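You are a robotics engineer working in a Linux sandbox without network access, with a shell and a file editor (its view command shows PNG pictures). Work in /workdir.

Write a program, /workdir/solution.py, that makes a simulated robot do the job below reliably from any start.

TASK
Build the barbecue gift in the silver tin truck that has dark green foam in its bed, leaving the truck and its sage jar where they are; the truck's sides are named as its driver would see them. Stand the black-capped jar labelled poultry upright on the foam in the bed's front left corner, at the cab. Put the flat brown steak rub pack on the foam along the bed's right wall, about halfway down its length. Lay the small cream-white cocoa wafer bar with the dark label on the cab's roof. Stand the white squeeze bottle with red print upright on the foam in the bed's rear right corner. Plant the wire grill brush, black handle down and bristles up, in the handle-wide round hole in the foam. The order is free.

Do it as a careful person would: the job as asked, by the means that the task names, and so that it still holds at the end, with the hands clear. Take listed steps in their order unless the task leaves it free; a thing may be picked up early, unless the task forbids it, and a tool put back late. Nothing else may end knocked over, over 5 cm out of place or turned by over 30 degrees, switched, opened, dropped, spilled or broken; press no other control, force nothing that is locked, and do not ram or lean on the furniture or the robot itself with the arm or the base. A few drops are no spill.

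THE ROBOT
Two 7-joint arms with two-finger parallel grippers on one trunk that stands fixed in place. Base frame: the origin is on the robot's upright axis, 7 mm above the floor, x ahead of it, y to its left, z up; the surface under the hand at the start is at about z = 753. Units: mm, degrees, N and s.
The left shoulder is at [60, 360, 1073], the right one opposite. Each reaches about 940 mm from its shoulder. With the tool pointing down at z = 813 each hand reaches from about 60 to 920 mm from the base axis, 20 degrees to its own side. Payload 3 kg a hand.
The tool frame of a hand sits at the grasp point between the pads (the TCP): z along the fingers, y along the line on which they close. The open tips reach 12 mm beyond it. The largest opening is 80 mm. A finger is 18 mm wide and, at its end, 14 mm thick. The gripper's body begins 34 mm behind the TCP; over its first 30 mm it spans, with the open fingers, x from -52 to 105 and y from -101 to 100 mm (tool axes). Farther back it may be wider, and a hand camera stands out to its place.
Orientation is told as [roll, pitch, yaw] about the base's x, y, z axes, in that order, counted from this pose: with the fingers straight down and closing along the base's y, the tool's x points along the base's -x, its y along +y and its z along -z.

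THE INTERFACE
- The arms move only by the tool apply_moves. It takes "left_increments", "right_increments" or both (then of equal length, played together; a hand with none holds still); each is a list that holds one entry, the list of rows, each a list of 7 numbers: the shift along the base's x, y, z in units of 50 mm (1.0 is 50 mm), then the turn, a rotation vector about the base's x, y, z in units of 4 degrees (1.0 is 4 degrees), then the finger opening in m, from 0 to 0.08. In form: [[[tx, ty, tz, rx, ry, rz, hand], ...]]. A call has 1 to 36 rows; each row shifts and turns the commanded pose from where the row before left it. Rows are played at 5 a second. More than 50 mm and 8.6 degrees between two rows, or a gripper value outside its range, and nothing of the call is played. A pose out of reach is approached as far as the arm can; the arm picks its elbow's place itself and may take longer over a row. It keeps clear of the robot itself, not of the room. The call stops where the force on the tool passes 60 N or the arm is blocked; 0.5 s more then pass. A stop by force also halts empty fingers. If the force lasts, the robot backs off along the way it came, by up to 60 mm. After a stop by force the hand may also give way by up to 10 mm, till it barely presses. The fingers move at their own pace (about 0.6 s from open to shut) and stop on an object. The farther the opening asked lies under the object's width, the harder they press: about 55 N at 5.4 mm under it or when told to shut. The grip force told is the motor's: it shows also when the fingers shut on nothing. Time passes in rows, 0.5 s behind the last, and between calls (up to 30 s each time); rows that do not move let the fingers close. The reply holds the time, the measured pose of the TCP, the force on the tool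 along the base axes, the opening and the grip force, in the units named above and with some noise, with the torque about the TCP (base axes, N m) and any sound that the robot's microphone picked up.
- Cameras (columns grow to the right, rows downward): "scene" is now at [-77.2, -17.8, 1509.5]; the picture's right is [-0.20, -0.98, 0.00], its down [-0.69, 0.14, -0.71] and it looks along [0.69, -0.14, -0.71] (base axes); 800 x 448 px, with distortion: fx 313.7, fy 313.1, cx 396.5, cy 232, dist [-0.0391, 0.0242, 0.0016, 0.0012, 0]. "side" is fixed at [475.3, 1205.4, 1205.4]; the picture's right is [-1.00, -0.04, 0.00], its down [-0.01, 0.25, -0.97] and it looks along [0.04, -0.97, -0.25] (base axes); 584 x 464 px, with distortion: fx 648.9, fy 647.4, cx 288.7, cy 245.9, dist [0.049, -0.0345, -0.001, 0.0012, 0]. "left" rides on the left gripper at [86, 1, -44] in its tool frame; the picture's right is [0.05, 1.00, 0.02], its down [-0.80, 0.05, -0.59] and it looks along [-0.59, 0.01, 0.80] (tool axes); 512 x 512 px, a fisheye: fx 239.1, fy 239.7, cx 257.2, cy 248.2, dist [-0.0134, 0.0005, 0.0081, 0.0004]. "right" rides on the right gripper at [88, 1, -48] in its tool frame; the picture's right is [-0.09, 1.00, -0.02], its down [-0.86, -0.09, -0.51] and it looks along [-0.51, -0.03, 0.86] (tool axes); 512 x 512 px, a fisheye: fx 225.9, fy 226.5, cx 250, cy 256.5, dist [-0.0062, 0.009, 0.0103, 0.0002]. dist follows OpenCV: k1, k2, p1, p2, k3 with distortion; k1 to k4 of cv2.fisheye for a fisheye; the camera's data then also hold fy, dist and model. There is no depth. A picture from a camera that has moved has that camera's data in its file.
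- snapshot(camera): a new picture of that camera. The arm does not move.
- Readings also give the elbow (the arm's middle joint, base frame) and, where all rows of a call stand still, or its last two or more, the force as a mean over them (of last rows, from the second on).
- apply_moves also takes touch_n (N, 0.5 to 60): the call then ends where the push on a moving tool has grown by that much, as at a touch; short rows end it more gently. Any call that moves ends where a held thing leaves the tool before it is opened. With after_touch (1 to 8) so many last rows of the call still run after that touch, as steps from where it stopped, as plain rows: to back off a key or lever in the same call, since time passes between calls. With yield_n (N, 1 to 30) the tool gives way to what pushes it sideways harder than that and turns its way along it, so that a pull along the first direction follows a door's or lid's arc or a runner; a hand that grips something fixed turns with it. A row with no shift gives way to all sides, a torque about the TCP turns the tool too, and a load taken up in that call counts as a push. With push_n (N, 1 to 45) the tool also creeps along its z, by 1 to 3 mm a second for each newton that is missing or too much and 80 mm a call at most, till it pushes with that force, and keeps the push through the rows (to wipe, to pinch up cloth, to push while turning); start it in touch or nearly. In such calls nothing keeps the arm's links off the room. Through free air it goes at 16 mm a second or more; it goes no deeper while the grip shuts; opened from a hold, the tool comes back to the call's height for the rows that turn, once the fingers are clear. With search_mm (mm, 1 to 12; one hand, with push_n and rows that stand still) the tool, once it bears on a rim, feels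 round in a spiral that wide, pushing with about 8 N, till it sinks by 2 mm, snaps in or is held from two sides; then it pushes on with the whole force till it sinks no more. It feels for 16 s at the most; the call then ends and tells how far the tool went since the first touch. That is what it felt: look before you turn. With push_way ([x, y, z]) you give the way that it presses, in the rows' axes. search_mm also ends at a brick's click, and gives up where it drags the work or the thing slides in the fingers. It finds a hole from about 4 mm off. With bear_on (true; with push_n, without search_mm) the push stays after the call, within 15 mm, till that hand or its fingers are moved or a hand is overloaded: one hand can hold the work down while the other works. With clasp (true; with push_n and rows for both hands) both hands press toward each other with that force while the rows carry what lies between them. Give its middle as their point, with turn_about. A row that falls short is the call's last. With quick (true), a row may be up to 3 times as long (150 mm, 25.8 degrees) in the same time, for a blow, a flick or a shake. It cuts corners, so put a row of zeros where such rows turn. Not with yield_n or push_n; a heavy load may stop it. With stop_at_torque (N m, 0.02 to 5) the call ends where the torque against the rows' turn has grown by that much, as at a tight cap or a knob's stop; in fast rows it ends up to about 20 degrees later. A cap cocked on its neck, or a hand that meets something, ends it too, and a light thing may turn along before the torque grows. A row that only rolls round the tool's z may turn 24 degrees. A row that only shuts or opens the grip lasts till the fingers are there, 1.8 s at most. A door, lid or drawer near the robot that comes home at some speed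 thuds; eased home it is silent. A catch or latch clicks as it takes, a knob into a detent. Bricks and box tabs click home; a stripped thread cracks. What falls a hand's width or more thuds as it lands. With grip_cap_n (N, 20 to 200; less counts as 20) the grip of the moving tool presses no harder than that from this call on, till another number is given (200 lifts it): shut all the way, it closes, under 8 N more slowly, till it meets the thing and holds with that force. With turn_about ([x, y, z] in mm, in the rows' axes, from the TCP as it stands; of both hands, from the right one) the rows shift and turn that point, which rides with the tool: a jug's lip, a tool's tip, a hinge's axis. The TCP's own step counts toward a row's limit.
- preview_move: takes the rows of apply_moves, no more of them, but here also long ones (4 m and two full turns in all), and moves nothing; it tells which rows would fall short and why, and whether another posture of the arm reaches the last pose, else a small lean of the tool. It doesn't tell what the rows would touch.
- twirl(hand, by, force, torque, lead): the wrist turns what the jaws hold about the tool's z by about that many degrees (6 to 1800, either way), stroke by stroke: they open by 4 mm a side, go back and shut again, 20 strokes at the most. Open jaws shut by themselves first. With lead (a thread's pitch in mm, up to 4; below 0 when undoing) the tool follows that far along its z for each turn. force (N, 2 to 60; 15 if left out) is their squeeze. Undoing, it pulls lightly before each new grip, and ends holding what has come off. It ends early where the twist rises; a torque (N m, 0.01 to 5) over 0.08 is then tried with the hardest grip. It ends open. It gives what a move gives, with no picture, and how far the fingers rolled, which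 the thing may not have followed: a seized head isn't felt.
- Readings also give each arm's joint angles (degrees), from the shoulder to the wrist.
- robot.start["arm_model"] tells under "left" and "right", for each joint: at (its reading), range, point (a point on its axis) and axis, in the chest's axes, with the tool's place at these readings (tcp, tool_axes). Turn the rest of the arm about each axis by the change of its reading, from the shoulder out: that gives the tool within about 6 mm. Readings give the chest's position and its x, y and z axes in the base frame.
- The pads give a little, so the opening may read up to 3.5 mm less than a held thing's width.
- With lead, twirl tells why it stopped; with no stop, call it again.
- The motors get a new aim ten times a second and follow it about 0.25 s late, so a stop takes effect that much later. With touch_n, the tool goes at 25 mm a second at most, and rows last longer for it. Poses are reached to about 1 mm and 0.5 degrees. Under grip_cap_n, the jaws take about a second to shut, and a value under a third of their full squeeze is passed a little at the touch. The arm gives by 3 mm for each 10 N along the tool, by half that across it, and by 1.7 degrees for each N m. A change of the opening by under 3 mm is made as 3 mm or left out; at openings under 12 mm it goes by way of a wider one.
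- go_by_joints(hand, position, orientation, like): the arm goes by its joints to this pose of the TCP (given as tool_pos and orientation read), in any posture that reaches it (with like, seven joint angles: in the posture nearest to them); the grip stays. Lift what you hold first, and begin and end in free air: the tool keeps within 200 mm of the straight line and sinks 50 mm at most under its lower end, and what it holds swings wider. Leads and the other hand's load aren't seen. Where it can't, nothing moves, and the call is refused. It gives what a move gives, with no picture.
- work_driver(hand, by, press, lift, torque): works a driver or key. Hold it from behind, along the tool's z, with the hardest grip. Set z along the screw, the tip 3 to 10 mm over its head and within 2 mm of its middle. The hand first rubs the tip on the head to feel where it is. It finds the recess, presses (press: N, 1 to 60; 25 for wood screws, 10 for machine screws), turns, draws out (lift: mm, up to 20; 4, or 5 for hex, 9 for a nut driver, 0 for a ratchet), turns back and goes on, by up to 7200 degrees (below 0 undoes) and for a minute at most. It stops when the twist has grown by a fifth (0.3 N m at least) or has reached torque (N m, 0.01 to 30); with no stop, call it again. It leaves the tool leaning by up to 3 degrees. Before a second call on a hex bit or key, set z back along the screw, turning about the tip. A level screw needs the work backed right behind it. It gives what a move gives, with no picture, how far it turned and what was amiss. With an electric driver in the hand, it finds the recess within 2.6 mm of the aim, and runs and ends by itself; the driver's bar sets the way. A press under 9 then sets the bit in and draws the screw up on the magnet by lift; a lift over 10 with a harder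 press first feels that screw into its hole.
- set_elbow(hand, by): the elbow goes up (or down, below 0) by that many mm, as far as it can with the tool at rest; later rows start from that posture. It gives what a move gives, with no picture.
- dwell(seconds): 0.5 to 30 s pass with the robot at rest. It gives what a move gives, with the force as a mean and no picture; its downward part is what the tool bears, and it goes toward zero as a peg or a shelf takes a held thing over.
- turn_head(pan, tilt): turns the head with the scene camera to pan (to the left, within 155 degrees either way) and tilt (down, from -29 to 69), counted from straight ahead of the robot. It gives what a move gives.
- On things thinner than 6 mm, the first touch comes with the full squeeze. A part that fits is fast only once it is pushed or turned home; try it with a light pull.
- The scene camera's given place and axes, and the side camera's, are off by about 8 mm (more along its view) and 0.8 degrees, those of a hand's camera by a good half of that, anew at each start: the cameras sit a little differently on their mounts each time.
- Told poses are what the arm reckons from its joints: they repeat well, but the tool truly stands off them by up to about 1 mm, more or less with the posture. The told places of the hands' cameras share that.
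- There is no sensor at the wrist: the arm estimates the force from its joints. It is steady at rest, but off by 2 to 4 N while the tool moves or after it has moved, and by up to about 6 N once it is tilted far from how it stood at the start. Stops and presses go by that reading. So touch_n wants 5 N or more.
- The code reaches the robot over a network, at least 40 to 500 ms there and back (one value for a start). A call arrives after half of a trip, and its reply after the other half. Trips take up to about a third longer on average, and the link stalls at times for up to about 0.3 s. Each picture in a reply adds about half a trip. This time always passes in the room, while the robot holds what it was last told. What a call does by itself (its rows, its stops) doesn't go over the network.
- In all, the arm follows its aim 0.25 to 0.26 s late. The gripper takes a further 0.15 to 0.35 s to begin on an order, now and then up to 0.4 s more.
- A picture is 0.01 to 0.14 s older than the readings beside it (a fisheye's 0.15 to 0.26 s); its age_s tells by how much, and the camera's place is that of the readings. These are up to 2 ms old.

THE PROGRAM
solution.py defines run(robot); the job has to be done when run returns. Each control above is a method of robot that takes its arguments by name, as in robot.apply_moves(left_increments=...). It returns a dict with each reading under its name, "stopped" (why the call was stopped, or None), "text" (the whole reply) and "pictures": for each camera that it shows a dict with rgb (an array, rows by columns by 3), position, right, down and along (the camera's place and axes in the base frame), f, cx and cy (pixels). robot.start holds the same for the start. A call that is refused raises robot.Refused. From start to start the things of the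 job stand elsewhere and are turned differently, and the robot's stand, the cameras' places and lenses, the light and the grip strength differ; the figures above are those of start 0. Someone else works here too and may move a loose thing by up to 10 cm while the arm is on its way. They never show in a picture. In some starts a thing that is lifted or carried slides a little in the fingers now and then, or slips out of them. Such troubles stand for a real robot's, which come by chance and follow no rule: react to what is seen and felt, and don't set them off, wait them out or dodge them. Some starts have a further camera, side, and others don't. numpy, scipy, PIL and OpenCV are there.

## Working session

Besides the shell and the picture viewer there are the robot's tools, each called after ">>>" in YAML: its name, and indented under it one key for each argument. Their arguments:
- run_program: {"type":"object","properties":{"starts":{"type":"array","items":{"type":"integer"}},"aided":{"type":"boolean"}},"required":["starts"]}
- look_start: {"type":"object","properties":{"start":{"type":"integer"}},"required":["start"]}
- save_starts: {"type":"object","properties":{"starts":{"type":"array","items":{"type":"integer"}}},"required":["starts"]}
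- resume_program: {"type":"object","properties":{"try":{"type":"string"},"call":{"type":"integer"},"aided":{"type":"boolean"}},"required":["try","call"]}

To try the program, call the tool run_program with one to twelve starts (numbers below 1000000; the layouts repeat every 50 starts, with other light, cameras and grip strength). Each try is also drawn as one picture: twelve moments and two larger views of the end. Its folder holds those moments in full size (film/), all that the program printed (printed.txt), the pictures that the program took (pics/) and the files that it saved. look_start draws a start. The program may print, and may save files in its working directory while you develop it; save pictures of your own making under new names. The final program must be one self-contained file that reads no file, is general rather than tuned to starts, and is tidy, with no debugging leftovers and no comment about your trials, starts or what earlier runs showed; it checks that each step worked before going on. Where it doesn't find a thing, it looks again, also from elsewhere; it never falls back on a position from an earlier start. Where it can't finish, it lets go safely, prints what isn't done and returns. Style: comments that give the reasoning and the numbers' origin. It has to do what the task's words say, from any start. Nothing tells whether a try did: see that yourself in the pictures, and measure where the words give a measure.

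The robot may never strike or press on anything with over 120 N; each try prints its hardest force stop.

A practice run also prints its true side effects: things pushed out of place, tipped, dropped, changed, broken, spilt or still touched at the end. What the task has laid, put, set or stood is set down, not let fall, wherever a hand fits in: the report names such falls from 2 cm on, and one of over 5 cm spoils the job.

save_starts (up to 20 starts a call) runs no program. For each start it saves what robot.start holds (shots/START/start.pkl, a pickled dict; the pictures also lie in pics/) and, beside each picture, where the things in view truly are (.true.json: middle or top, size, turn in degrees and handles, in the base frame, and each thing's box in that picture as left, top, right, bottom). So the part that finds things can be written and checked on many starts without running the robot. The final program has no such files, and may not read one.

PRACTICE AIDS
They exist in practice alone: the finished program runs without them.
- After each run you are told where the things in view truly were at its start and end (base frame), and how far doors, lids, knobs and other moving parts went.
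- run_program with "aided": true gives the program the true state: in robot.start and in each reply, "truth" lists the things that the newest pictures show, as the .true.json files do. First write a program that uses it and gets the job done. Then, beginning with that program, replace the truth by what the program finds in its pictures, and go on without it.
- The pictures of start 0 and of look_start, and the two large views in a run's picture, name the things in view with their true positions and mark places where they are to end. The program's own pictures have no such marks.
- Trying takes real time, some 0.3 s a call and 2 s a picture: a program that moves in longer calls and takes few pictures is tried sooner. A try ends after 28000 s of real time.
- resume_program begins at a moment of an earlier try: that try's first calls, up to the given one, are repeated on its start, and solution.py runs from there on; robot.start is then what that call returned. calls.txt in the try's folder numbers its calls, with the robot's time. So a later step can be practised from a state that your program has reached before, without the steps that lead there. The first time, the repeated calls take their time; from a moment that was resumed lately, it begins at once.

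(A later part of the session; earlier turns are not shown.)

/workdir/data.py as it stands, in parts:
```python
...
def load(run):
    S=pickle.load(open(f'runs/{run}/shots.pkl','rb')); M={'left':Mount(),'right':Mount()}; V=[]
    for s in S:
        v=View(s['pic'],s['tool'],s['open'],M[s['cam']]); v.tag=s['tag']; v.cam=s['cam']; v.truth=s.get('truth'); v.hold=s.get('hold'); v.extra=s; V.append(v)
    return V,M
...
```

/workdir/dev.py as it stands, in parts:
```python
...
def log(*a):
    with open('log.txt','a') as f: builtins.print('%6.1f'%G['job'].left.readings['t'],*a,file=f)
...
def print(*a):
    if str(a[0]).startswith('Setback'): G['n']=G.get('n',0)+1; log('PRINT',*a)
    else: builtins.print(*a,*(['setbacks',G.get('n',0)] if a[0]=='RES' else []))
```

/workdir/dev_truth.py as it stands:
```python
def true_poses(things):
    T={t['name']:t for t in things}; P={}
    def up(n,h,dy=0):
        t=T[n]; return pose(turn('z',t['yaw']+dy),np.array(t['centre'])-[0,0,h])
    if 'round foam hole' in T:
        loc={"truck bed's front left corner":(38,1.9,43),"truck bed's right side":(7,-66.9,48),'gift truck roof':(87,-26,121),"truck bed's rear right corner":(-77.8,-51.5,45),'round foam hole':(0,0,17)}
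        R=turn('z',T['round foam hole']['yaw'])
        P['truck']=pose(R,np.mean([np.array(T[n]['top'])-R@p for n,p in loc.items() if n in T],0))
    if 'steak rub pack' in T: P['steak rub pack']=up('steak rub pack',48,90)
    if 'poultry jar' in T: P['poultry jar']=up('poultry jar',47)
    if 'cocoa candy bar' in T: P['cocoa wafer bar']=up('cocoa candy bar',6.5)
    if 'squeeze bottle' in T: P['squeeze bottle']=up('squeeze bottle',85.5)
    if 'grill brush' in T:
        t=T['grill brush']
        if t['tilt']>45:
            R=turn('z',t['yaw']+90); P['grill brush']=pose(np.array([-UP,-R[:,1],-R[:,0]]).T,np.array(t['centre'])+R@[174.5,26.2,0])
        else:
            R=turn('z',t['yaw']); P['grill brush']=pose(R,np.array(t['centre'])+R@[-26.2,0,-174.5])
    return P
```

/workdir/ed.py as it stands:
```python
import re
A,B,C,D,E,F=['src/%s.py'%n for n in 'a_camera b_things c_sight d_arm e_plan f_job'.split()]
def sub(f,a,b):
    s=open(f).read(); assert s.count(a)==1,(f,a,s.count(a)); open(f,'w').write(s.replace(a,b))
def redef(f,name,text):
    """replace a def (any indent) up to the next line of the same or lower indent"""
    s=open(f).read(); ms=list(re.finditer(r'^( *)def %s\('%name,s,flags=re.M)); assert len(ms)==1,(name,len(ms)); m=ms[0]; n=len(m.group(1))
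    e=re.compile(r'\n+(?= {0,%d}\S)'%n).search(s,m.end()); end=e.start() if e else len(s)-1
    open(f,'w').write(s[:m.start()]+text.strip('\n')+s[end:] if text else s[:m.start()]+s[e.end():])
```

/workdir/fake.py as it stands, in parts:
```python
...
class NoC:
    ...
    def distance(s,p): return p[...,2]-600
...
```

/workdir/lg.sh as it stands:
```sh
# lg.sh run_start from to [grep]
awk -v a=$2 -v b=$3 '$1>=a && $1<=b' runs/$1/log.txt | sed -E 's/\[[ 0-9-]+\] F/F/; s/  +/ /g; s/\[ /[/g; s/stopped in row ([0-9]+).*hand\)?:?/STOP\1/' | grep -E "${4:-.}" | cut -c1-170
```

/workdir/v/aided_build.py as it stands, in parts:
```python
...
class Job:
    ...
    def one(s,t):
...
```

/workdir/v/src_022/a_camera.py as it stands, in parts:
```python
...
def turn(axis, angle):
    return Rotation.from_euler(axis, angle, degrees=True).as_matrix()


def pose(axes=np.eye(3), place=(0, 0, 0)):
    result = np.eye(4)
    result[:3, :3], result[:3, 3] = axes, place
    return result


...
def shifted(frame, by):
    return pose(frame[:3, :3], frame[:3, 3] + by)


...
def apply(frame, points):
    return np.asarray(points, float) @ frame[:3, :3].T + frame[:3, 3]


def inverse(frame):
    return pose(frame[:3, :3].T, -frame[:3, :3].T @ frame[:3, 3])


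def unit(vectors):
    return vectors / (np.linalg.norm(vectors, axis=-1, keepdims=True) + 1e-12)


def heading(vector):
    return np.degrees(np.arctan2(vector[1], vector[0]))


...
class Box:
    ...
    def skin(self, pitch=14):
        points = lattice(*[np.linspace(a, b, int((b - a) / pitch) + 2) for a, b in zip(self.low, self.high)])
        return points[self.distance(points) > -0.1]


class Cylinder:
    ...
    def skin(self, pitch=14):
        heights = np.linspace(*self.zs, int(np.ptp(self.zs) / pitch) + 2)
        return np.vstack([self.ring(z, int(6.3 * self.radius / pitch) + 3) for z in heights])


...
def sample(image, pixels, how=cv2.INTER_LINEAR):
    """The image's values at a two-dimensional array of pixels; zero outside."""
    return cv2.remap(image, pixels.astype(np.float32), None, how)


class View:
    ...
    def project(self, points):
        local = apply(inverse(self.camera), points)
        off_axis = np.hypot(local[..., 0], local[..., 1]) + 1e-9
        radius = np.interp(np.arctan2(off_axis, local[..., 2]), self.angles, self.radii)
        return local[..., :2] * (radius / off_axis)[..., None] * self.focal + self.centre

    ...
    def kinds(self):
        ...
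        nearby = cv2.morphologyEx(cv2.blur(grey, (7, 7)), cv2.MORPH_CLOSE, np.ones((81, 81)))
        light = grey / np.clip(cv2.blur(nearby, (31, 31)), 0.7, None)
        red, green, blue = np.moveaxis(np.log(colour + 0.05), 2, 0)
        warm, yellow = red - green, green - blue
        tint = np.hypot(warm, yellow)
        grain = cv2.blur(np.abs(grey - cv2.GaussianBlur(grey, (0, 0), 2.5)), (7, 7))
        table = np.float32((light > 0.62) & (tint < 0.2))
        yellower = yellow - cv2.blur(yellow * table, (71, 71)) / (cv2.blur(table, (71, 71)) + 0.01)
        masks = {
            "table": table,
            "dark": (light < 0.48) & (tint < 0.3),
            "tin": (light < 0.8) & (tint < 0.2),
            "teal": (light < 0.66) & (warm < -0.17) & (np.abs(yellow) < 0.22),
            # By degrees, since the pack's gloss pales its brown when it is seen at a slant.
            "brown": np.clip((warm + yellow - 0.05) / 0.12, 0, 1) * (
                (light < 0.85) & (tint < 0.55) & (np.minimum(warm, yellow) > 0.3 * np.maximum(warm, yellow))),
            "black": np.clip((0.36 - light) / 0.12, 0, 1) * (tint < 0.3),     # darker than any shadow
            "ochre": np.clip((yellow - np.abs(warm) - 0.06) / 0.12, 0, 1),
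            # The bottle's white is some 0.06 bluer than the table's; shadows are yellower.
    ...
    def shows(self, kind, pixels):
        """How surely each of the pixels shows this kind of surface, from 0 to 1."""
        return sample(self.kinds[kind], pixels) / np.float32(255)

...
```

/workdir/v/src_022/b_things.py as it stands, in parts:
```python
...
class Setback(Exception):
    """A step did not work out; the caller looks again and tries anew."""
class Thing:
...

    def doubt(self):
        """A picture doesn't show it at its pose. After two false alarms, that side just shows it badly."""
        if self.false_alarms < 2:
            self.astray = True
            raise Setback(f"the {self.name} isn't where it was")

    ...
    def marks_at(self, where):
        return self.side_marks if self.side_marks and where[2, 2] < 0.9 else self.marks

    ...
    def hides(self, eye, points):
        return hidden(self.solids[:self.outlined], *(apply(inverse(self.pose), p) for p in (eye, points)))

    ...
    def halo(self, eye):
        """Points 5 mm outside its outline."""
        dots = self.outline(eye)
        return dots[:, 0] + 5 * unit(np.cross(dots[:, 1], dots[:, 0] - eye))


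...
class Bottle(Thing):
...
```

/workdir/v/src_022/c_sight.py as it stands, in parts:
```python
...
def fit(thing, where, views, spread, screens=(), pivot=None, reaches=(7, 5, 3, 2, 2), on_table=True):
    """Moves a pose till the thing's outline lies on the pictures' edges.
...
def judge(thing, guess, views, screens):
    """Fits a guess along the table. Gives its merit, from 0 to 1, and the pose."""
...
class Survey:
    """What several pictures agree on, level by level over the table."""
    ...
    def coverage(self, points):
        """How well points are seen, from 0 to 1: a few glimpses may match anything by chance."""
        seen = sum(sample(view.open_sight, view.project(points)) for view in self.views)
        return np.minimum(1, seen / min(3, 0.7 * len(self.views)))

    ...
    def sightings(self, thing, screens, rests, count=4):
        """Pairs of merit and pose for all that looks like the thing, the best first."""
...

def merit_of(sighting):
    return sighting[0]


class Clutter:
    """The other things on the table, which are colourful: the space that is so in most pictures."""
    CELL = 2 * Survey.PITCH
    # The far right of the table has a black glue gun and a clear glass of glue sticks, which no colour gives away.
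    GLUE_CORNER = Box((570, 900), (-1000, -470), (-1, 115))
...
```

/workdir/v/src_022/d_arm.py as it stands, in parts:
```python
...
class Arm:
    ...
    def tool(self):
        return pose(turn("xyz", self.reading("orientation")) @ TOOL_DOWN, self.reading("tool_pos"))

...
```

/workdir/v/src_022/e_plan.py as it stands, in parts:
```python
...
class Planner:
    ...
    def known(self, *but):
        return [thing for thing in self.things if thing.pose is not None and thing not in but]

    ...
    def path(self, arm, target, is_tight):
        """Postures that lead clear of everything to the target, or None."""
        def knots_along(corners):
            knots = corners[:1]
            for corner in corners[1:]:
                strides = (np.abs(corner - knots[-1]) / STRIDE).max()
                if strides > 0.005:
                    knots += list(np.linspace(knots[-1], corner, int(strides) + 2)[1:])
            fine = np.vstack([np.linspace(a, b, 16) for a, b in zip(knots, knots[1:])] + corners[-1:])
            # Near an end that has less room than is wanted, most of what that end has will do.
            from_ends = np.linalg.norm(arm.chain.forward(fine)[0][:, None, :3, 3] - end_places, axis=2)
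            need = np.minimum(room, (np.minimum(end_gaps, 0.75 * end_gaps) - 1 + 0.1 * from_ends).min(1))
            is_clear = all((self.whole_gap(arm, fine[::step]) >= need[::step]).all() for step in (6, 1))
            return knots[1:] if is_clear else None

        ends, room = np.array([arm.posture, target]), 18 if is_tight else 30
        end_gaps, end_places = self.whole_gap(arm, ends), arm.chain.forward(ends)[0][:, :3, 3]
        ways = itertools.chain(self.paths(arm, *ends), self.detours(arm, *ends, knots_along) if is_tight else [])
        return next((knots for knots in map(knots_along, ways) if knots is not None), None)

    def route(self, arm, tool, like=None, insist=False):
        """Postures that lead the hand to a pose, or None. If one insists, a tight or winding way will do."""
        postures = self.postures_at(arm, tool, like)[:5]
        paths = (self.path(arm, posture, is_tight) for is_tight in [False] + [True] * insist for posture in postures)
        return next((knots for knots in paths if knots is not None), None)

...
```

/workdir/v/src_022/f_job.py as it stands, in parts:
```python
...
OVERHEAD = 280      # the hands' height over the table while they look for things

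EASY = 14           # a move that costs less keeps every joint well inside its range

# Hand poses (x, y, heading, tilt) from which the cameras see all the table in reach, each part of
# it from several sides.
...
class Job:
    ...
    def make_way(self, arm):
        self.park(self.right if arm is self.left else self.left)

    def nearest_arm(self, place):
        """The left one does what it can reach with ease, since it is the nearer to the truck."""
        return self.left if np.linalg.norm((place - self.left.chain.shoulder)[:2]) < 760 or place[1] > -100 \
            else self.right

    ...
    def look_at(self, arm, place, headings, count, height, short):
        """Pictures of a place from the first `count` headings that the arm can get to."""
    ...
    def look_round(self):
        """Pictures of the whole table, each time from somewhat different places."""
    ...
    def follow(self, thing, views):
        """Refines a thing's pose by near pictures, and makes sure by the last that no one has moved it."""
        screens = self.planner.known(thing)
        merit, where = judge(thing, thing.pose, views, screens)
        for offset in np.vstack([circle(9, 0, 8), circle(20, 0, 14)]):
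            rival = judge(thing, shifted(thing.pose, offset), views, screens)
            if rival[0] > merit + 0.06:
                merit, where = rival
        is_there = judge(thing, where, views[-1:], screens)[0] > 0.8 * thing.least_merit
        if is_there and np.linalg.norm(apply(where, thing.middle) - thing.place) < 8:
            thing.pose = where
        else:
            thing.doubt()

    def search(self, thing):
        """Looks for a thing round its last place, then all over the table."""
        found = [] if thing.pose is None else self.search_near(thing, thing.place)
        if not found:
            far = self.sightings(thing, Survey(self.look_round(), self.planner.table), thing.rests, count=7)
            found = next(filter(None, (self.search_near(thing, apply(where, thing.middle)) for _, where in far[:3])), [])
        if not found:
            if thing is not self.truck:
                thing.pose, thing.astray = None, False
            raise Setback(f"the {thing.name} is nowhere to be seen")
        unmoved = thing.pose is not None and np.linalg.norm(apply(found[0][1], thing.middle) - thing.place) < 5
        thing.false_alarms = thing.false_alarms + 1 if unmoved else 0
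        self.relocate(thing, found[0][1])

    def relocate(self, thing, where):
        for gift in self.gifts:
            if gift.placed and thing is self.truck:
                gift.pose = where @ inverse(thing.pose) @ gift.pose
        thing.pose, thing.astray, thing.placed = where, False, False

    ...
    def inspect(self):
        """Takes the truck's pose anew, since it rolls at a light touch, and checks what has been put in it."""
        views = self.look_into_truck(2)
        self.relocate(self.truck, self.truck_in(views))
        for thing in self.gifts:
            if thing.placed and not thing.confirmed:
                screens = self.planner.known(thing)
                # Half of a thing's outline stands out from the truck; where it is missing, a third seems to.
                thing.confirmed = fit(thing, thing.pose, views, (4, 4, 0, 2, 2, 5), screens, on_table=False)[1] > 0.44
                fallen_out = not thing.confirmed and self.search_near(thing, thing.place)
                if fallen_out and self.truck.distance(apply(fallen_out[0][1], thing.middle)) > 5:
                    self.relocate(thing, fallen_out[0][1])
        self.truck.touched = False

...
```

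```bash
cd /workdir && cat > t60.py <<'E'
# all bottle candidates (edges only) in the search groups, with cues
from data import *
import c_sight
G=pickle.load(open('v/bot.pkl','rb')); G=[g for g in G if g[2]!='pick_up'][int(sys.argv[1])::2]
out=[]
Thing.handled=True
while G:
    run,i,kind,vs,t,scr=G.pop(); b=Bottle(); tb=scr[0].pose[2,3]
    place=np.mean([v.tool[:3,3]+150*unit(v.tool[:3,2]*[1,1,0]) for v in vs],0)
    S=Survey(vs,tb,place,260) if kind=='search_near' else Survey(vs,tb)
    b.least_merit=0.3; f=S.sightings(b,scr,b.rests)
    keep=c_sight.likeness; c_sight.likeness=lambda *a:1.0; b.least_merit=0.35; f+=S.sightings(b,scr,b.rests[:1]); c_sight.likeness=keep
    for m,w in f:
        d=np.linalg.norm(apply(w,(0,0,85.5))-t['centre'])
        out.append((run,i,w,d,fit(b,w,vs,(.1,.1,0,0,0,0),scr,reaches=(2,))[1],S.coverage(apply(w,b.skin())[None]).mean()))
    print(run,i,kind,'true dist',np.linalg.norm(place[:2]-t['centre'][:2]).round(),t['tilt'],' '.join('%s%s%.2f'%('*'*int(o[3]<12),'UL'[int(o[2][2,2]<.9)],o[4]*o[5]) for o in out if o[:2]==(run,i)),flush=True)
pickle.dump(out,open('v/botc%s.pkl'%sys.argv[1],'wb'))
E
(OMP_NUM_THREADS=1 timeout 560 python3 t60.py 0 > v/f0.txt 2>&1 & OMP_NUM_THREADS=1 timeout 560 python3 t60.py 1 > v/f1.txt 2>&1; wait); cat v/f0.txt v/f1.txt | sort
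```

```text
014_start1 34 search_near true dist 898.0 91 
014_start1 36 look_round true dist 277.0 91 *L0.55
015_start3 116 search_near true dist 384.0 90 U0.42
015_start6 120 search_near true dist 92.0 0 *U0.63 L0.43 *U0.63 U0.45
015_start6 123 look_round true dist 92.0 0 *U0.73 L0.45 L0.32 *U0.73 U0.41
015_start6 130 search_near true dist 267.0 0 *U0.75 L0.62 L0.62 L0.55 L0.54 *U0.75
015_start6 135 search_near true dist 69.0 91 *L0.77 *L0.57 L0.54 U0.32 U0.40 U0.40
015_start6 139 search_near true dist 37.0 91 *L0.74 *L0.74 L0.56 L0.44 U0.33 U0.46 U0.37 U0.36
015_start7 58 search_near true dist 49.0 91 L0.47 L0.38 L0.36 U0.51 U0.40 U0.39
015_start7 63 search_near true dist 222.0 91 *L0.62 L0.43 U0.36
015_start7 66 look_round true dist 263.0 91 *L0.63 *L0.63 L0.60 L0.55 L0.56 *L0.43
015_start7 73 search_near true dist 359.0 91 L0.50 L0.45 U0.41
015_start7 76 search_near true dist 323.0 91 L0.50 L0.50 L0.45 L0.39 L0.35 U0.33
017_start3 42 search_near true dist 67.0 91 *L0.66 *L0.66 *L0.66 L0.37
017_start6 66 search_near true dist 52.0 91 *L0.74 *L0.74 L0.34
017_start7 52 search_near true dist 29.0 91 L0.52 L0.48 U0.42 L0.46 U0.34 U0.42
017_start7 58 search_near true dist 15.0 3 *U0.42 *U0.42
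017_start7 61 search_near true dist 15.0 3 *U0.48 *U0.48
017_start9 48 search_near true dist 77.0 90 *L0.83 *L0.80 L0.69 U0.31 U0.35
019_start11 38 search_near true dist 3.0 0 *U0.68 *U0.68
019_start11 42 search_near true dist 0.0 0 *U0.67 *U0.67
020_start11 34 search_near true dist 2.0 0 *U0.70 *U0.70 U0.37
021_start51 36 search_near true dist 1.0 0 *U0.42
021_start51 39 search_near true dist 1.0 0 *U0.52 L0.34 *U0.52
021_start51 44 search_near true dist 1.0 0 
022_start50 31 search_near true dist 2.0 0 L0.44 *U0.60 L0.37 *U0.60 U0.43 U0.37
022_start50 34 search_near true dist 1.0 0 L0.44 *U0.62 U0.38
022_start50 37 look_round true dist 328.0 0 *U0.81 L0.49 L0.41 L0.36 L0.42 *U0.81
022_start50 79 look_round true dist 327.0 0 L0.72 *U0.72 L0.50 L0.41 *U0.72 U0.38
022_start50 87 search_near true dist 2.0 0 *U0.67 L0.39 L0.31 L0.34 *U0.67 U0.47 U0.39
022_start50 90 search_near true dist 1.0 0 L0.41 L0.40 *U0.60
022_start50 93 search_near true dist 353.0 0 L0.50 L0.47 L0.45 L0.40 L0.32 U0.36
022_start50 96 search_near true dist 259.0 0 *U0.76 L0.46 L0.37 *U0.76 U0.38 U0.36
```

```bash
cd /workdir && grep -v '   \. ' runs/021_start51/log.txt | grep -A12 'look 35 ' | cut -c1-150; cat > t61.py <<'E'
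from data import *
G={(g[0],g[1]):g for g in pickle.load(open('v/bot.pkl','rb'))}
C=pickle.load(open('v/botc0.pkl','rb'))+pickle.load(open('v/botc1.pkl','rb'))
def cues(b,w,vs,scr):
    S=np.zeros((2,6))
    for v in vs:
        eye=apply(inverse(w),v.eye)
        if not hasattr(v,'yel'):
            c=np.log(cv2.GaussianBlur(v.rgb/v.white,(0,0),1.5)+.05); v.yel=(c[...,1]-c[...,2]).astype(np.float32); v.rb=(c[...,0]-c[...,2]).astype(np.float32)
        for row,pts in zip(S,(apply(w,b.marks['bluish']),apply(w,b.halo(eye)))):
            px=v.project(pts)[None]; sh=sample(v.open_sight,px)[0]/(eye@eye)
            for s in scr: sh*=~s.hides(v.eye,pts)
            pale=sh*np.maximum(v.shows('table',px)[0],v.shows('tin',px)[0]*(1-v.shows('black',px)[0]))
            row+=(sh*v.shows('bluish',px)[0]).sum(),sh.sum(),pale.sum(),(pale*sample(v.yel,px)[0]).sum(),(pale*sample(v.rb,px)[0]).sum(),(sh*v.shows('gaudy',px)[0]).sum()
    S+=1e-12
    return 'blu %.2f/%.2f pale %.2f/%.2f dyel %.3f drb %.3f gaudy %.2f/%.2f'%(*(S[:,0]/S[:,1]),*(S[:,2]/S[:,1]),np.diff(S[:,3]/S[:,2])[0],np.diff(S[:,4]/S[:,2])[0],*(S[:,5]/S[:,1]))
seen=set(); L=[]
for run,i,w,d,e,cov in sorted(C,key=lambda c:c[:2]):
    key=(run,i,str((w[:3,3]/15).round()))
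    if key in seen or (d>12 and e*cov<.47): continue
    seen.add(key); _,_,kind,vs,t,scr=G[run,i]
    L.append('%s%s %s:%d d%d e%.2f %s'%('*' if d<12 else '-','UL'[int(w[2,2]<.9)],run[1:3]+'_'+run[9:],i,d,e*cov,cues(Bottle(),w,vs,scr)))
    for k,g in G.items():
        if k!=(run,i):
            for v in g[3]: [v.__dict__.pop(n,0) for n in('kinds','shades','open_sight','yel','rb')]
print('\n'.join(sorted(L)))
E
python3 t61.py
```

```text
 417.9   look 35 pick_up squeeze bottle
 417.9 SETBACK the squeeze bottle isn't where it was
 417.9 PRINT Setback: the squeeze bottle isn't where it was
 417.9 DELIVER squeeze bottle
 423.3   look 36 search_near squeeze bottle
 433.2   look 37 search_near squeeze bottle
 438.7   look 38 search_near squeeze bottle
 438.7   sightings squeeze bottle 3 []
 454.5   look 39 search_near squeeze bottle
 460.1   look 40 search_near squeeze bottle
 469.7   look 41 search_near squeeze bottle
 469.7   sightings squeeze bottle 3 [(0.52, [518.0, -231.0, 845.0]), (0.33, [753.0, -360.0, 792.0]), (0.29, [522.0, -284.0, 792.0])]
 484.3   PLAN left squeeze bottle to [ 745. -102.  810.] 0.3: 0.0 0.0 tilt 78 az -150 8.1s
*L 14_1:36 d2 e0.55 blu 0.80/0.25 pale 1.00/0.95 dyel 0.040 drb 0.070 gaudy 0.00/0.00
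*L 15_6:135 d2 e0.77 blu 0.79/0.14 pale 0.79/0.87 dyel 0.057 drb 0.041 gaudy 0.15/0.00
*L 15_6:135 d9 e0.57 blu 0.79/0.24 pale 0.82/0.87 dyel 0.050 drb 0.043 gaudy 0.16/0.02
*L 15_6:139 d3 e0.74 blu 0.75/0.08 pale 0.76/0.85 dyel 0.055 drb 0.036 gaudy 0.18/0.00
*L 15_7:63 d1 e0.62 blu 0.87/0.21 pale 0.90/0.90 dyel 0.049 drb 0.049 gaudy 0.05/0.03
*L 15_7:66 d1 e0.63 blu 0.71/0.24 pale 0.92/0.86 dyel 0.031 drb 0.028 gaudy 0.04/0.06
*L 15_7:66 d5 e0.43 blu 0.64/0.27 pale 0.91/0.91 dyel 0.028 drb 0.020 gaudy 0.05/0.01
*L 17_3:42 d0 e0.66 blu 0.88/0.05 pale 1.00/1.00 dyel 0.048 drb 0.066 gaudy 0.00/0.00
*L 17_6:66 d2 e0.74 blu 0.88/0.08 pale 0.87/0.91 dyel 0.059 drb 0.047 gaudy 0.10/0.00
*L 17_9:48 d1 e0.83 blu 0.98/0.11 pale 1.00/0.79 dyel 0.057 drb 0.074 gaudy 0.00/0.11
*U 15_6:120 d0 e0.63 blu 0.76/0.15 pale 0.94/0.97 dyel 0.043 drb 0.032 gaudy 0.03/0.00
*U 15_6:123 d0 e0.73 blu 0.68/0.19 pale 0.91/0.94 dyel 0.038 drb 0.028 gaudy 0.04/0.01
*U 15_6:130 d1 e0.75 blu 0.82/0.43 pale 0.84/0.94 dyel 0.038 drb -0.011 gaudy 0.05/0.00
*U 17_7:58 d6 e0.42 blu 0.83/0.34 pale 1.00/0.99 dyel 0.034 drb 0.035 gaudy 0.00/0.00
*U 17_7:61 d2 e0.48 blu 0.72/0.19 pale 0.93/0.99 dyel 0.044 drb 0.059 gaudy 0.01/0.00
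*U 19_11:38 d0 e0.68 blu 0.74/0.17 pale 0.99/0.96 dyel 0.034 drb 0.026 gaudy 0.00/0.00
*U 19_11:42 d0 e0.67 blu 0.72/0.16 pale 0.99/0.96 dyel 0.034 drb 0.027 gaudy 0.00/0.00
*U 20_11:34 d0 e0.70 blu 0.63/0.13 pale 0.98/0.98 dyel 0.037 drb 0.046 gaudy 0.00/0.01
*U 21_51:36 d4 e0.42 blu 0.70/0.61 pale 0.93/0.99 dyel -0.003 drb -0.024 gaudy 0.00/0.00
*U 21_51:39 d1 e0.52 blu 0.65/0.19 pale 0.97/0.97 dyel 0.032 drb 0.048 gaudy 0.00/0.00
*U 22_50:31 d1 e0.60 blu 0.18/0.04 pale 1.00/0.98 dyel 0.021 drb 0.037 gaudy 0.00/0.00
*U 22_50:34 d1 e0.62 blu 0.03/0.01 pale 1.00/1.00 dyel 0.012 drb 0.022 gaudy 0.00/0.00
*U 22_50:37 d1 e0.81 blu 0.25/0.07 pale 0.99/0.92 dyel 0.019 drb 0.040 gaudy 0.00/0.05
*U 22_50:79 d2 e0.72 blu 0.41/0.15 pale 1.00/0.92 dyel 0.021 drb 0.041 gaudy 0.00/0.05
*U 22_50:87 d1 e0.67 blu 0.16/0.03 pale 1.00/0.98 dyel 0.021 drb 0.037 gaudy 0.00/0.00
*U 22_50:90 d1 e0.60 blu 0.02/0.01 pale 1.00/1.00 dyel 0.012 drb 0.021 gaudy 0.00/0.00
*U 22_50:96 d1 e0.76 blu 0.38/0.03 pale 0.99/0.99 dyel 0.034 drb 0.045 gaudy 0.00/0.00
-L 15_6:130 d122 e0.55 blu 0.33/0.17 pale 1.00/0.92 dyel 0.015 drb 0.029 gaudy 0.00/0.00
-L 15_6:130 d230 e0.62 blu 0.34/0.18 pale 1.00/0.86 dyel 0.005 drb 0.007 gaudy 0.00/0.00
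-L 15_6:130 d241 e0.62 blu 0.33/0.16 pale 0.99/0.87 dyel 0.007 drb 0.010 gaudy 0.00/0.00
-L 15_6:135 d12 e0.54 blu 0.64/0.17 pale 0.79/0.90 dyel 0.045 drb 0.030 gaudy 0.14/0.00
-L 15_6:139 d14 e0.56 blu 0.64/0.05 pale 0.79/0.86 dyel 0.051 drb 0.041 gaudy 0.16/0.00
-L 15_7:66 d322 e0.60 blu 0.63/0.35 pale 0.40/0.22 dyel 0.002 drb 0.037 gaudy 0.48/0.68
-L 15_7:66 d352 e0.55 blu 0.74/0.46 pale 0.42/0.25 dyel 0.040 drb -0.016 gaudy 0.45/0.61
-L 15_7:73 d406 e0.50 blu 0.59/0.20 pale 0.52/0.39 dyel 0.053 drb -0.006 gaudy 0.43/0.58
-L 15_7:76 d306 e0.50 blu 0.55/0.23 pale 0.60/0.63 dyel 0.054 drb -0.026 gaudy 0.31/0.36
-L 15_7:76 d380 e0.50 blu 0.63/0.21 pale 0.53/0.48 dyel 0.052 drb -0.015 gaudy 0.37/0.48
-L 17_7:52 d23 e0.48 blu 0.47/0.08 pale 0.90/0.88 dyel 0.025 drb -0.005 gaudy 0.07/0.09
-L 17_7:52 d47 e0.52 blu 0.32/0.04 pale 0.74/0.77 dyel 0.027 drb 0.012 gaudy 0.18/0.18
-L 17_9:48 d16 e0.69 blu 0.89/0.20 pale 0.98/0.82 dyel 0.041 drb 0.070 gaudy 0.01/0.08
-L 22_50:37 d319 e0.49 blu 0.67/0.44 pale 0.45/0.42 dyel 0.014 drb -0.017 gaudy 0.38/0.45
-L 22_50:79 d316 e0.50 blu 0.83/0.54 pale 0.51/0.45 dyel 0.035 drb -0.040 gaudy 0.30/0.44
-L 22_50:79 d362 e0.72 blu 0.76/0.50 pale 0.56/0.51 dyel 0.026 drb 0.012 gaudy 0.25/0.34
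-L 22_50:93 d343 e0.50 blu 0.59/0.16 pale 0.50/0.48 dyel 0.036 drb -0.024 gaudy 0.44/0.46
-U 15_7:58 d235 e0.51 blu 0.15/0.06 pale 0.75/0.64 dyel 0.018 drb 0.022 gaudy 0.14/0.21
```

```bash
cd /workdir && python3 - <<'E'
from ed import *
sub(A,'''        masks = {
            "table": table,
''','''        pale = (light > 0.33) & (tint < 0.2)
        masks = {
            "table": table,
            "pale": pale,
            "coolness": pale * np.clip(0.5 - warm - 2 * yellow, 0, 1),      # blue against red and green
''')
redef(C,'likeness','''
def likeness(thing, where, views, screens):
    """How far the pictures show the thing's colour inside its outline and another just outside."""
    kind, marks = next(iter(thing.marks_at(where).items()))
    sums = np.full((2, 4), 1e-12)
    for view in views:
        eye = apply(inverse(where), view.eye)
        for row, points in zip(sums, (apply(where, marks), apply(where, thing.halo(eye)))):
            pixels = view.project(points)[None]
            shown = sample(view.open_sight, pixels)[0] / (eye @ eye)        # near pictures count most
            for screen in screens:
                shown *= ~screen.hides(view.eye, points)
            row += [shown @ view.shows(name, pixels)[0] for name in (kind, "pale", "coolness")] + [shown.sum() + 1e-9]
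    inside, outside = sums[:, 0] / sums[:, 3]
    if not thing.is_faint:
        return inside * (1 - outside) ** 2
    # Over 3/4 of the bottle is pale, against half of the striped tissue, and it is 0.03 to 0.13 cooler than
    # the table beside it. While it stands, its tall outline alone nearly tells it from all else.
    pale, cooler = sums[0, 1] / sums[0, 3], np.subtract(*(sums[:, 2] / sums[:, 1]))
    return np.clip((pale - 0.4) / 0.35, 0, 1) * np.clip(cooler / 0.06, 0.8 if where[2, 2] > 0.9 else 0.35, 1)
''')
E
cat > t62.py <<'E'
from data import *
G=pickle.load(open('v/bot.pkl','rb'))[int(sys.argv[1])::2]
Thing.handled=True; rng=np.random.default_rng(0); T=[];F=[]
while G:
    run,i,kind,vs,t,scr=G.pop(); b=Bottle(); tb=scr[0].pose[2,3]
    if kind=='pick_up':
        if t['tilt']>45 or 'p' not in sys.argv[2]: continue
        w=pose(place=(*t['centre'][:2],tb)); T.append(('%s_%s'%(run[1:3],run[9:]),[round(float(judge(b,w,[v],scr)[0]),2) for v in vs]))
        for k in range(6):
            g=shifted(w,turn('z',rng.random()*360)@[rng.uniform(40,100),0,0]); m,x=judge(b,g,vs[-1:],scr); F.append(m)
        continue
    if 's' not in sys.argv[2]: continue
    place=np.mean([v.tool[:3,3]+150*unit(v.tool[:3,2]*[1,1,0]) for v in vs],0)
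    S=Survey(vs,tb,place,260) if kind=='search_near' else Survey(vs,tb)
    b.least_merit=0.36; f=S.sightings(b,scr,b.rests)
    print(run,i,kind[:6],'d',np.linalg.norm(place[:2]-t['centre'][:2]).round(),t['tilt'],' '.join('%s%.2f(%d)'%('UL'[int(w[2,2]<.9)],m,np.linalg.norm(apply(w,(0,0,85.5))-t['centre'])) for m,w in f),flush=True)
if T: print('true',sorted(T,key=lambda e:min(e[1]))[:8]); print('false',np.percentile(F,[50,75,90,95,100]).round(2))
E
(OMP_NUM_THREADS=1 timeout 560 python3 t62.py 0 ps > v/f0.txt 2>&1 & OMP_NUM_THREADS=1 timeout 560 python3 t62.py 1 ps > v/f1.txt 2>&1; wait); cat v/f0.txt v/f1.txt | sort
```

```text
014_start1 34 search d 898.0 91 
014_start1 36 look_r d 277.0 91 L0.54(2)
015_start3 116 search d 384.0 90 
015_start6 120 search d 92.0 0 U0.63(0) L0.52(294) U0.40(56)
015_start6 123 look_r d 92.0 0 U0.73(0) U0.37(53)
015_start6 130 search d 267.0 0 U0.67(1) L0.47(127) L0.43(266)
015_start6 135 search d 69.0 91 L0.76(2) L0.57(9) L0.46(295) L0.40(50) U0.36(288) U0.36(248)
015_start6 139 search d 37.0 91 L0.74(3) L0.73(3) L0.41(56) U0.38(218)
015_start7 58 search d 49.0 91 U0.45(235)
015_start7 63 search d 222.0 91 L0.62(1)
015_start7 66 look_r d 263.0 91 L0.63(1) L0.63(1) L0.38(17)
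015_start7 73 search d 359.0 91 U0.37(341)
015_start7 76 search d 323.0 91 
017_start3 42 search d 67.0 91 L0.66(0) L0.66(0) L0.66(0)
017_start6 66 search d 52.0 91 L0.74(2) L0.74(2)
017_start7 52 search d 29.0 91 L0.48(7)
017_start7 58 search d 15.0 3 U0.42(6)
017_start7 61 search d 15.0 3 U0.49(2)
017_start9 48 search d 77.0 90 L0.83(1) L0.69(16)
019_start11 38 search d 3.0 0 U0.69(0)
019_start11 42 search d 0.0 0 U0.68(0)
020_start11 34 search d 2.0 0 U0.69(0) L0.36(199)
021_start51 36 search d 1.0 0 U0.37(4)
021_start51 39 search d 1.0 0 U0.52(1)
021_start51 44 search d 1.0 0 
022_start50 31 search d 2.0 0 U0.58(1)
022_start50 34 search d 1.0 0 U0.55(1) L0.38(220)
022_start50 37 look_r d 328.0 0 U0.81(1) L0.40(470)
022_start50 79 look_r d 327.0 0 U0.73(2) L0.50(332) L0.43(367) L0.41(548)
022_start50 87 search d 2.0 0 U0.63(1)
022_start50 90 search d 1.0 0 U0.53(1) L0.37(217)
022_start50 93 search d 353.0 0 
022_start50 96 search d 259.0 0 U0.76(1)
false [0.19 0.27 0.34 0.36 0.41]
false [0.21 0.26 0.32 0.34 0.43]
true [('17_7', [0.27]), ('19_16', [0.47, 0.56]), ('15_6', [0.6, 0.49]), ('21_68', [0.5, 0.55]), ('21_51', [0.56, 0.51]), ('22_50', [0.6, 0.52]), ('21_51', [0.58, 0.52]), ('18_11', [0.64, 0.52])]
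true [('17_9', [0.17, 0.23, 0.55]), ('17_7', [0.34, 0.43]), ('17_6', [0.49, 0.71]), ('22_56', [0.51, 0.58]), ('18_14', [0.62, 0.52]), ('14_5', [0.55, 0.52]), ('21_51', [0.58, 0.53]), ('20_55', [0.53, 0.63])]
```

```bash
cd /workdir && python3 - <<'E'
from ed import *
redef(F,'search','''
    def search(self, thing):
        """Looks for a thing round its last place, then all over the table."""
        found = None if thing.pose is None else self.search_near(thing, thing.pose)
        if found is None:
            far = self.sightings(thing, Survey(self.look_round(), self.planner.table), thing.rests, count=7)
            found = first(self.search_near(thing, where) for _, where in far[:3])
        if found is None:
            if thing is not self.truck:
                thing.pose, thing.astray = None, False
            raise Setback(f"the {thing.name} is nowhere to be seen")
        thing.false_alarms = thing.false_alarms + 1 if thing.pose is not None and thing.shift_to(found) < 5 else 0
        self.relocate(thing, found)
''')
redef(F,'search_near','''
    def search_near(self, thing, expected):
        """The thing's pose if it is near the expected one, else None."""
        def off(where):
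            return np.linalg.norm(apply(where, thing.middle) - place)

        place, seen = apply(expected, thing.middle), []
        # One hand's camera may be dazzled where the other's is not.
        for arm in sorted(self.arms, key=lambda arm: arm is not self.nearest_arm(place)):
            self.make_way(arm)
            headings = heading(place - arm.chain.shoulder) + np.array([-80, 0, 80, -40, 40, 130, -130])
            views = self.look_at(arm, place, headings, 3, OVERHEAD - 15, 150)
            found = views and self.sightings(thing, Survey(views, self.planner.table, place, 260), thing.rests)
            if found:       # of two that look nearly alike, the nearer is the likelier
                return max(found, key=lambda entry: entry[0] - off(entry[1]) / 2000)[1]
            seen += views
        if seen and not thing.placed:
            merit, where = judge(thing, expected, seen, self.planner.known(thing))
            if merit > AS_EXPECTED * thing.least_merit and off(where) < 8:
                return where
        return None
''')
sub(F,'''        is_there = judge(thing, where, views[-1:], screens)[0] > 0.8 * thing.least_merit
        if is_there and np.linalg.norm(apply(where, thing.middle) - thing.place) < 8:
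''','''        is_there = judge(thing, where, views[-1:], screens)[0] > AS_EXPECTED * thing.least_merit
        if is_there and thing.shift_to(where) < 8:
''')
sub(F,'''                fallen_out = not thing.confirmed and self.search_near(thing, thing.place)
                if fallen_out and self.truck.distance(apply(fallen_out[0][1], thing.middle)) > 5:
                    self.relocate(thing, fallen_out[0][1])
''','''                elsewhere = None if thing.confirmed else self.search_near(thing, thing.pose)
                if elsewhere is not None and self.truck.distance(apply(elsewhere, thing.middle)) > 5:
                    self.relocate(thing, elsewhere)
''')
sub(F,'''
EASY = 14           # a move that costs less keeps every joint well inside its range
''','''EASY = 14           # a move that costs less keeps every joint well inside its range
AS_EXPECTED = 0.8   # the share of a thing's least merit that will do just where it was expected
''')
sub(B,'''    def doubt(self):''','''    def shift_to(self, where):
        return np.linalg.norm(apply(where, self.middle) - self.place)

    def doubt(self):''')
sub(C,'''def merit_of(sighting):
    return sighting[0]
''','''def merit_of(sighting):
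    return sighting[0]


def first(results):
    """The first result that is not None, if there is one."""
    return next((result for result in results if result is not None), None)
''')
sub(E,'''        return next((knots for knots in map(knots_along, ways) if knots is not None), None)''','''        return first(map(knots_along, ways))''')
sub(E,'''        paths = (self.path(arm, posture, is_tight) for is_tight in [False] + [True] * insist for posture in postures)
        return next((knots for knots in paths if knots is not None), None)''','''        return first(self.path(arm, posture, tight) for tight in [False] + [True] * insist for posture in postures)''')
E
grep -n "first\b" src/*.py | grep -v '"""\|#' ; grep -n "search" fake.py dev.py; sh lg.sh 022_start56 380 470 'bottle|inhand|fingers|slide' | tail -32
```

```text
src/a_camera.py:299:    first, second, ray_a, ray_b = (np.array(column) for column in zip(*pairs))
src/a_camera.py:307:        a = np.einsum("nij,nj->ni", cameras[first, :3, :3], ray_a)
src/a_camera.py:309:        base = cameras[second, :3, 3] - cameras[first, :3, 3]
src/c_sight.py:272:def first(results):
src/e_plan.py:112:        first, last = tools[[0, -1], :3, 3]
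src/e_plan.py:113:        overhang, aside = tools[:, 2, 3] - lowest, unit(np.cross(last - first, UP))
src/e_plan.py:118:            tools[:, :3, 3] = first + np.outer(shares, last - first)
src/e_plan.py:156:        return first(map(knots_along, ways))
src/e_plan.py:161:        return first(self.path(arm, posture, tight) for tight in [False] + [True] * insist for posture in postures)
src/f_job.py:185:            found = first(self.search_near(thing, where) for _, where in far[:3])
src/f_job.py:424:        is_first = self.planner.clutter is None
src/f_job.py:425:        if is_first:
src/f_job.py:430:        if not self.is_jar_chosen and (is_first or thing is self.jar):
fake.py:46:    def search(s,t): pass
 384.7 TRUE MOVE squeeze bottle [3. -3. -1.] tilt 5
 384.7 . l fingers [838.2 13.4 945.4] F [0. -2.6 0.2] o 66.7 0.0 
 386.6 . l slide [833.1 62.1 981. ] F [1.5 -1.7 -0.3] o 66.7 0.1 
 389.3 look 32 look_into_truck squeeze bottle
 398.6 look 33 look_into_truck squeeze bottle
 398.6 FIT squeeze bottle 2 0.50 [6. 2.1]
 400.9 . l fingers [737.5 101.3 1022.1] F [0.6 -0.9 0.7] o 61.8 0.0 
 412.3 . l slide [447.6 21.6 832.5] F [-1.1 -2.5 2.5] o 61.8 0.1 
 417.4 . l fingers [458.4 18.4 774.3] F [0. -1.7 1.1] o 24.8 50.2 
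 419.1 . l slide [458.7 18.7 818.4] F [-1.7 -0.9 1.1] o 24.8 49.9 inhand [28. -26.2 -0.3] tilt 91
 420.9 . l swing [517. 41. 855.3] F [-1.1 -2.2 -0.3] o 24.8 50.1 inhand [27.8 -25.9 -0.2] tilt 77
 422.2 . l swing [538. 53.4 868. ] F [0.9 0.3 2.5] o 0.0 38.6 stopped (left hand): the held inhand [8. -20.4 106.2] tilt 91
 422.2 SETBACK the grill brush slipped out of the fingers
 422.2 PRINT Setback: the grill brush slipped out of the fingers
 425.6 . l fingers [536.5 51.7 868.1] F [-0.3 -1.2 2.6] o 62.0 0.1 
 441.0 FIT squeeze bottle 2 0.54 [5.9 2.4]
 465.4 . l fingers [500.7 -37.5 1022.4] F [-1. -0.2 0.2] o 62.0 0.0 
```

```bash
cd /workdir && sed -i 's/^def first(results)/def first_found(results)/' src/c_sight.py && sed -i 's/return first(/return first_found(/' src/e_plan.py && sed -i 's/found = first(/found = first_found(/' src/f_job.py && grep -n "first_found" src/*.py | cut -c1-140; sh lg.sh 022_start56 335 386 '.' | tail -22; grep -h RES runs/01[89]*/printed.txt runs/02*/printed.txt | grep -o 'bottle [^/]*/[0-9]*' | tr '\n' ' '
```

```text
src/c_sight.py:272:def first_found(results):
src/e_plan.py:156:        return first_found(map(knots_along, ways))
src/e_plan.py:161:        return first_found(self.path(arm, posture, tight) for tight in [False] + [True] * insist for posture in postures)
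src/f_job.py:185:            found = first_found(self.search_near(thing, where) for _, where in far[:3])
 352.6 follow squeeze bottle None err [-0. 2.8 -0. ] yaw -42.0
 354.5 . l swing [642.4 51.3 909.5] F [1.4 -2.2 -0.2] o 79.8 0.1 
 355.6 look 30 pick_up squeeze bottle
 355.6 follow squeeze bottle None err [0.1 -0.9 -0. ] yaw -42.0
 357.6 . l slide [642.3 50.5 910. ] F [2.2 -1.7 -0.2] o 79.8 0.0 
 360.7 . l feel [657.7 -6.1 897.7] F [0.8 -1.9 0.1] o 79.8 0.0 
 363.2 . l fingers [657.8 -5.8 897.6] F [1.2 -1.9 -0.2] o 48.8 27.8 
 364.8 . l slide [657.8 -5.5 942.2] F [0.9 -2.6 -1.2] o 48.8 28.9 inhand [-52.7 0.4 12.7] tilt 0
 366.3 . l swing [723.8 -41.3 947.5] F [1.9 -1.9 -0.1] o 48.8 28.4 inhand [-53.2 0.7 11.8] tilt 1
 367.6 . l swing [765.2 -53.9 970.8] F [1.4 -1.7 0.2] o 48.8 28.0 inhand [-53.4 0.3 12.5] tilt 1
 368.9 . l swing [806.7 -68.3 993.7] F [1.1 -2. -0.6] o 48.8 28.6 inhand [-53.2 0.8 12.9] tilt 1
 369.9 . l swing [823.2 -27.2 1015.7] F [1. -2. 0.] o 48.6 27.6 inhand [-54.7 -0. 10.5] tilt 2
 370.9 . l swing [838.4 13.6 1038.2] F [-0.1 -2.4 -0.8] o 48.6 27.2 inhand [-55. 0.2 11.4] tilt 3
 372.0 look 31 look_past_load squeeze bottle
 376.1 . l feel [839. 13.9 961.8] F [1. -0.8 0.1] o 48.8 27.3 inhand [-54.8 0.8 10.4] tilt 3
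 376.9 . l slide [837.6 13.9 961.1] F [1.4 -1.1 -0.6] o 48.8 27.5 inhand [-54.9 -0.2 11.6] tilt 3
 377.8 . l slide [839.2 13.7 961.1] F [1.2 -1.4 -0.1] o 48.8 27.4 inhand [-54.9 0.4 11.4] tilt 3
 378.6 . l slide [839. 13.6 962.2] F [0.9 -1.9 -0.5] o 48.8 27.1 inhand [-55.1 0.7 11.3] tilt 3
 379.4 . l slide [837.8 13.7 961. ] F [1.1 -1.7 -0.4] o 48.8 26.9 inhand [-54.8 -0. 11.4] tilt 3
 383.1 . l feel [838.2 13.4 945.4] F [-0.2 -2.5 0.8] o 48.8 28.0 STOP15 [-54.3 0.3 10.9] tilt 3
 384.7 TRUE MOVE squeeze bottle [3. -3. -1.] tilt 5
 384.7 . l fingers [838.2 13.4 945.4] F [0. -2.6 0.2] o 66.7 0.0 
bottle [0, -1, 0]/2 bottle [-7, -161, -106]/91 bottle [-2, -5, 0]/2 bottle [-1, -3, 0]/2 bottle [-2, -3, 0]/2 bottle [-2, -2, 0]/2 bottle [-1, -3, 0]/2 bottle [-1, -3, 0]/2 bottle [-2, -2, 0]/2 bottle [0, 0, 0]/2 bottle [-1, -3, 0]/2 bottle [0, -3, 0]/2 bottle [-2, -3, 0]/2 bottle [-1, -1, 0]/2 bottle [0, -3, 0]/2 bottle [-1, -3, 0]/2 bottle [-1, 0, 0]/2 bottle [-2, -4, 0]/2 bottle [-2, -4, 0]/2 bottle [1, 1, 0]/2 bottle [-3, -2, 0]/2 bottle [-3, -2, 0]/2 bottle [-3, 0, 0]/2 bottle [-2, -4, 0]/2 bottle [-3, -2, 0]/2 bottle [1, -3, 2]/5 bottle [-1, -2, 0]/2 bottle [-2, -4, 0]/2 bottle [-4, 0, 0]/2 bottle [-2, -3, 0]/2 
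```

```bash
cd /workdir && cat > margins.py <<'E'
import glob,re,collections,sys
D=collections.defaultdict(list)
for f in sorted(glob.glob('runs/0*/log.txt')):
    run=f.split('/')[1]
    if int(run[:3])<int(sys.argv[1]): continue
    r=run[1:3]+'_'+run[9:]; seen=set(); txt=open(f).read()
    for l in txt.splitlines():
        m=re.search(r'sightings (\D+) (\d+) (\[.*)',l)
        if m and int(m.group(2))>8 and m.group(1) not in seen:
            seen.add(m.group(1)); L=eval(m.group(3)); n=m.group(1)
            D[n].append((L[0][0] if L else 0,r))
            if 'jar' in n: D['jar3'].append((L[2][0] if len(L)>2 else 0,r))
        m=re.search(r'LABEL (\S+)',l)
        if m: D['label+' if float(m.group(1))>0 else 'label-'].append((abs(float(m.group(1))),r))
        m=re.search(r'FIT (\D+) (\d) (\S+)',l)
        if m: D['fit '+m.group(1)+m.group(2)].append((float(m.group(3)),r))
        m=re.search(r'HOLD.* e (\S+)',l)
        if m: D['hold'].append((float(m.group(1)),r))
for k,v in D.items(): v.sort(); print(k,len(v),'med',v[len(v)//2][0],' '.join('%.2f@%s'%e for e in v[:6]))
E
python3 margins.py 18; grep -h 'PRINT' runs/01[89]*/log.txt runs/02*/log.txt | cut -c23-90 | sort | uniq -c | sort -rn
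```

```text
truck 32 med 0.61 0.54@18_10 0.57@21_51 0.58@18_15 0.58@22_65 0.59@19_61 0.59@21_68
grill brush 32 med 0.58 0.51@21_56 0.52@21_68 0.52@22_56 0.53@18_10 0.53@20_55 0.54@18_12
squeeze bottle 32 med 0.71 0.60@21_51 0.62@19_16 0.63@21_57 0.64@20_57 0.67@18_10 0.67@20_64
poultry jar 32 med 0.68 0.56@18_14 0.57@18_10 0.57@19_16 0.59@18_15 0.60@22_65 0.61@22_66
jar3 32 med 0.47 0.38@18_14 0.38@22_62 0.39@18_12 0.40@22_65 0.42@18_10 0.42@19_19
steak rub pack 32 med 0.65 0.00@20_57 0.33@20_55 0.51@21_59 0.52@21_51 0.54@21_58 0.55@19_16
cocoa wafer bar 32 med 0.73 0.42@18_14 0.42@19_16 0.55@19_19 0.59@21_51 0.61@21_50 0.61@22_50
label+ 32 med 0.09 0.08@18_11 0.08@18_12 0.08@18_14 0.08@18_15 0.08@22_66 0.09@18_10
fit truck1 126 med 0.92 0.75@21_53 0.76@21_53 0.79@21_51 0.80@20_52 0.81@21_56 0.81@22_65
fit truck2 158 med 0.86 0.70@18_10 0.73@21_58 0.75@18_10 0.75@18_14 0.75@21_58 0.76@19_16
fit cocoa wafer bar2 33 med 0.71 0.61@21_59 0.64@21_57 0.64@21_68 0.64@22_56 0.66@19_17 0.67@18_13
fit steak rub pack2 31 med 0.82 0.72@21_51 0.73@18_10 0.74@20_11 0.74@21_58 0.75@21_68 0.76@21_53
fit poultry jar2 33 med 0.81 0.57@18_10 0.63@18_12 0.65@21_53 0.67@18_11 0.69@18_13 0.70@18_15
fit squeeze bottle2 32 med 0.63 0.49@22_65 0.50@22_56 0.52@21_57 0.52@21_59 0.53@21_51 0.53@21_58
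hold 36 med 0.84 0.58@18_11 0.68@21_56 0.75@21_56 0.76@19_11 0.77@20_57 0.77@21_58
fit grill brush2 30 med 0.83 0.71@21_58 0.76@18_10 0.78@22_50 0.78@22_66 0.79@21_51 0.79@21_57
      8 the steak rub pack is nowhere to be seen
      7 the squeeze bottle isn't where it was
      7 the fingers missed it
      6 the cocoa wafer bar is nowhere to be seen
      5 the squeeze bottle is nowhere to be seen
      5 the cocoa wafer bar isn't where it was
      5 it didn't come to stand
      4 the grill brush slipped out of the fingers
      4 no grip reaches it
      3 the cocoa wafer bar slipped out of the fingers
      1 the steak rub pack slipped out of the fingers
      1 the steak rub pack isn't where it was
      1 the poultry jar isn't where it was
      1 no clear way for the arm
```

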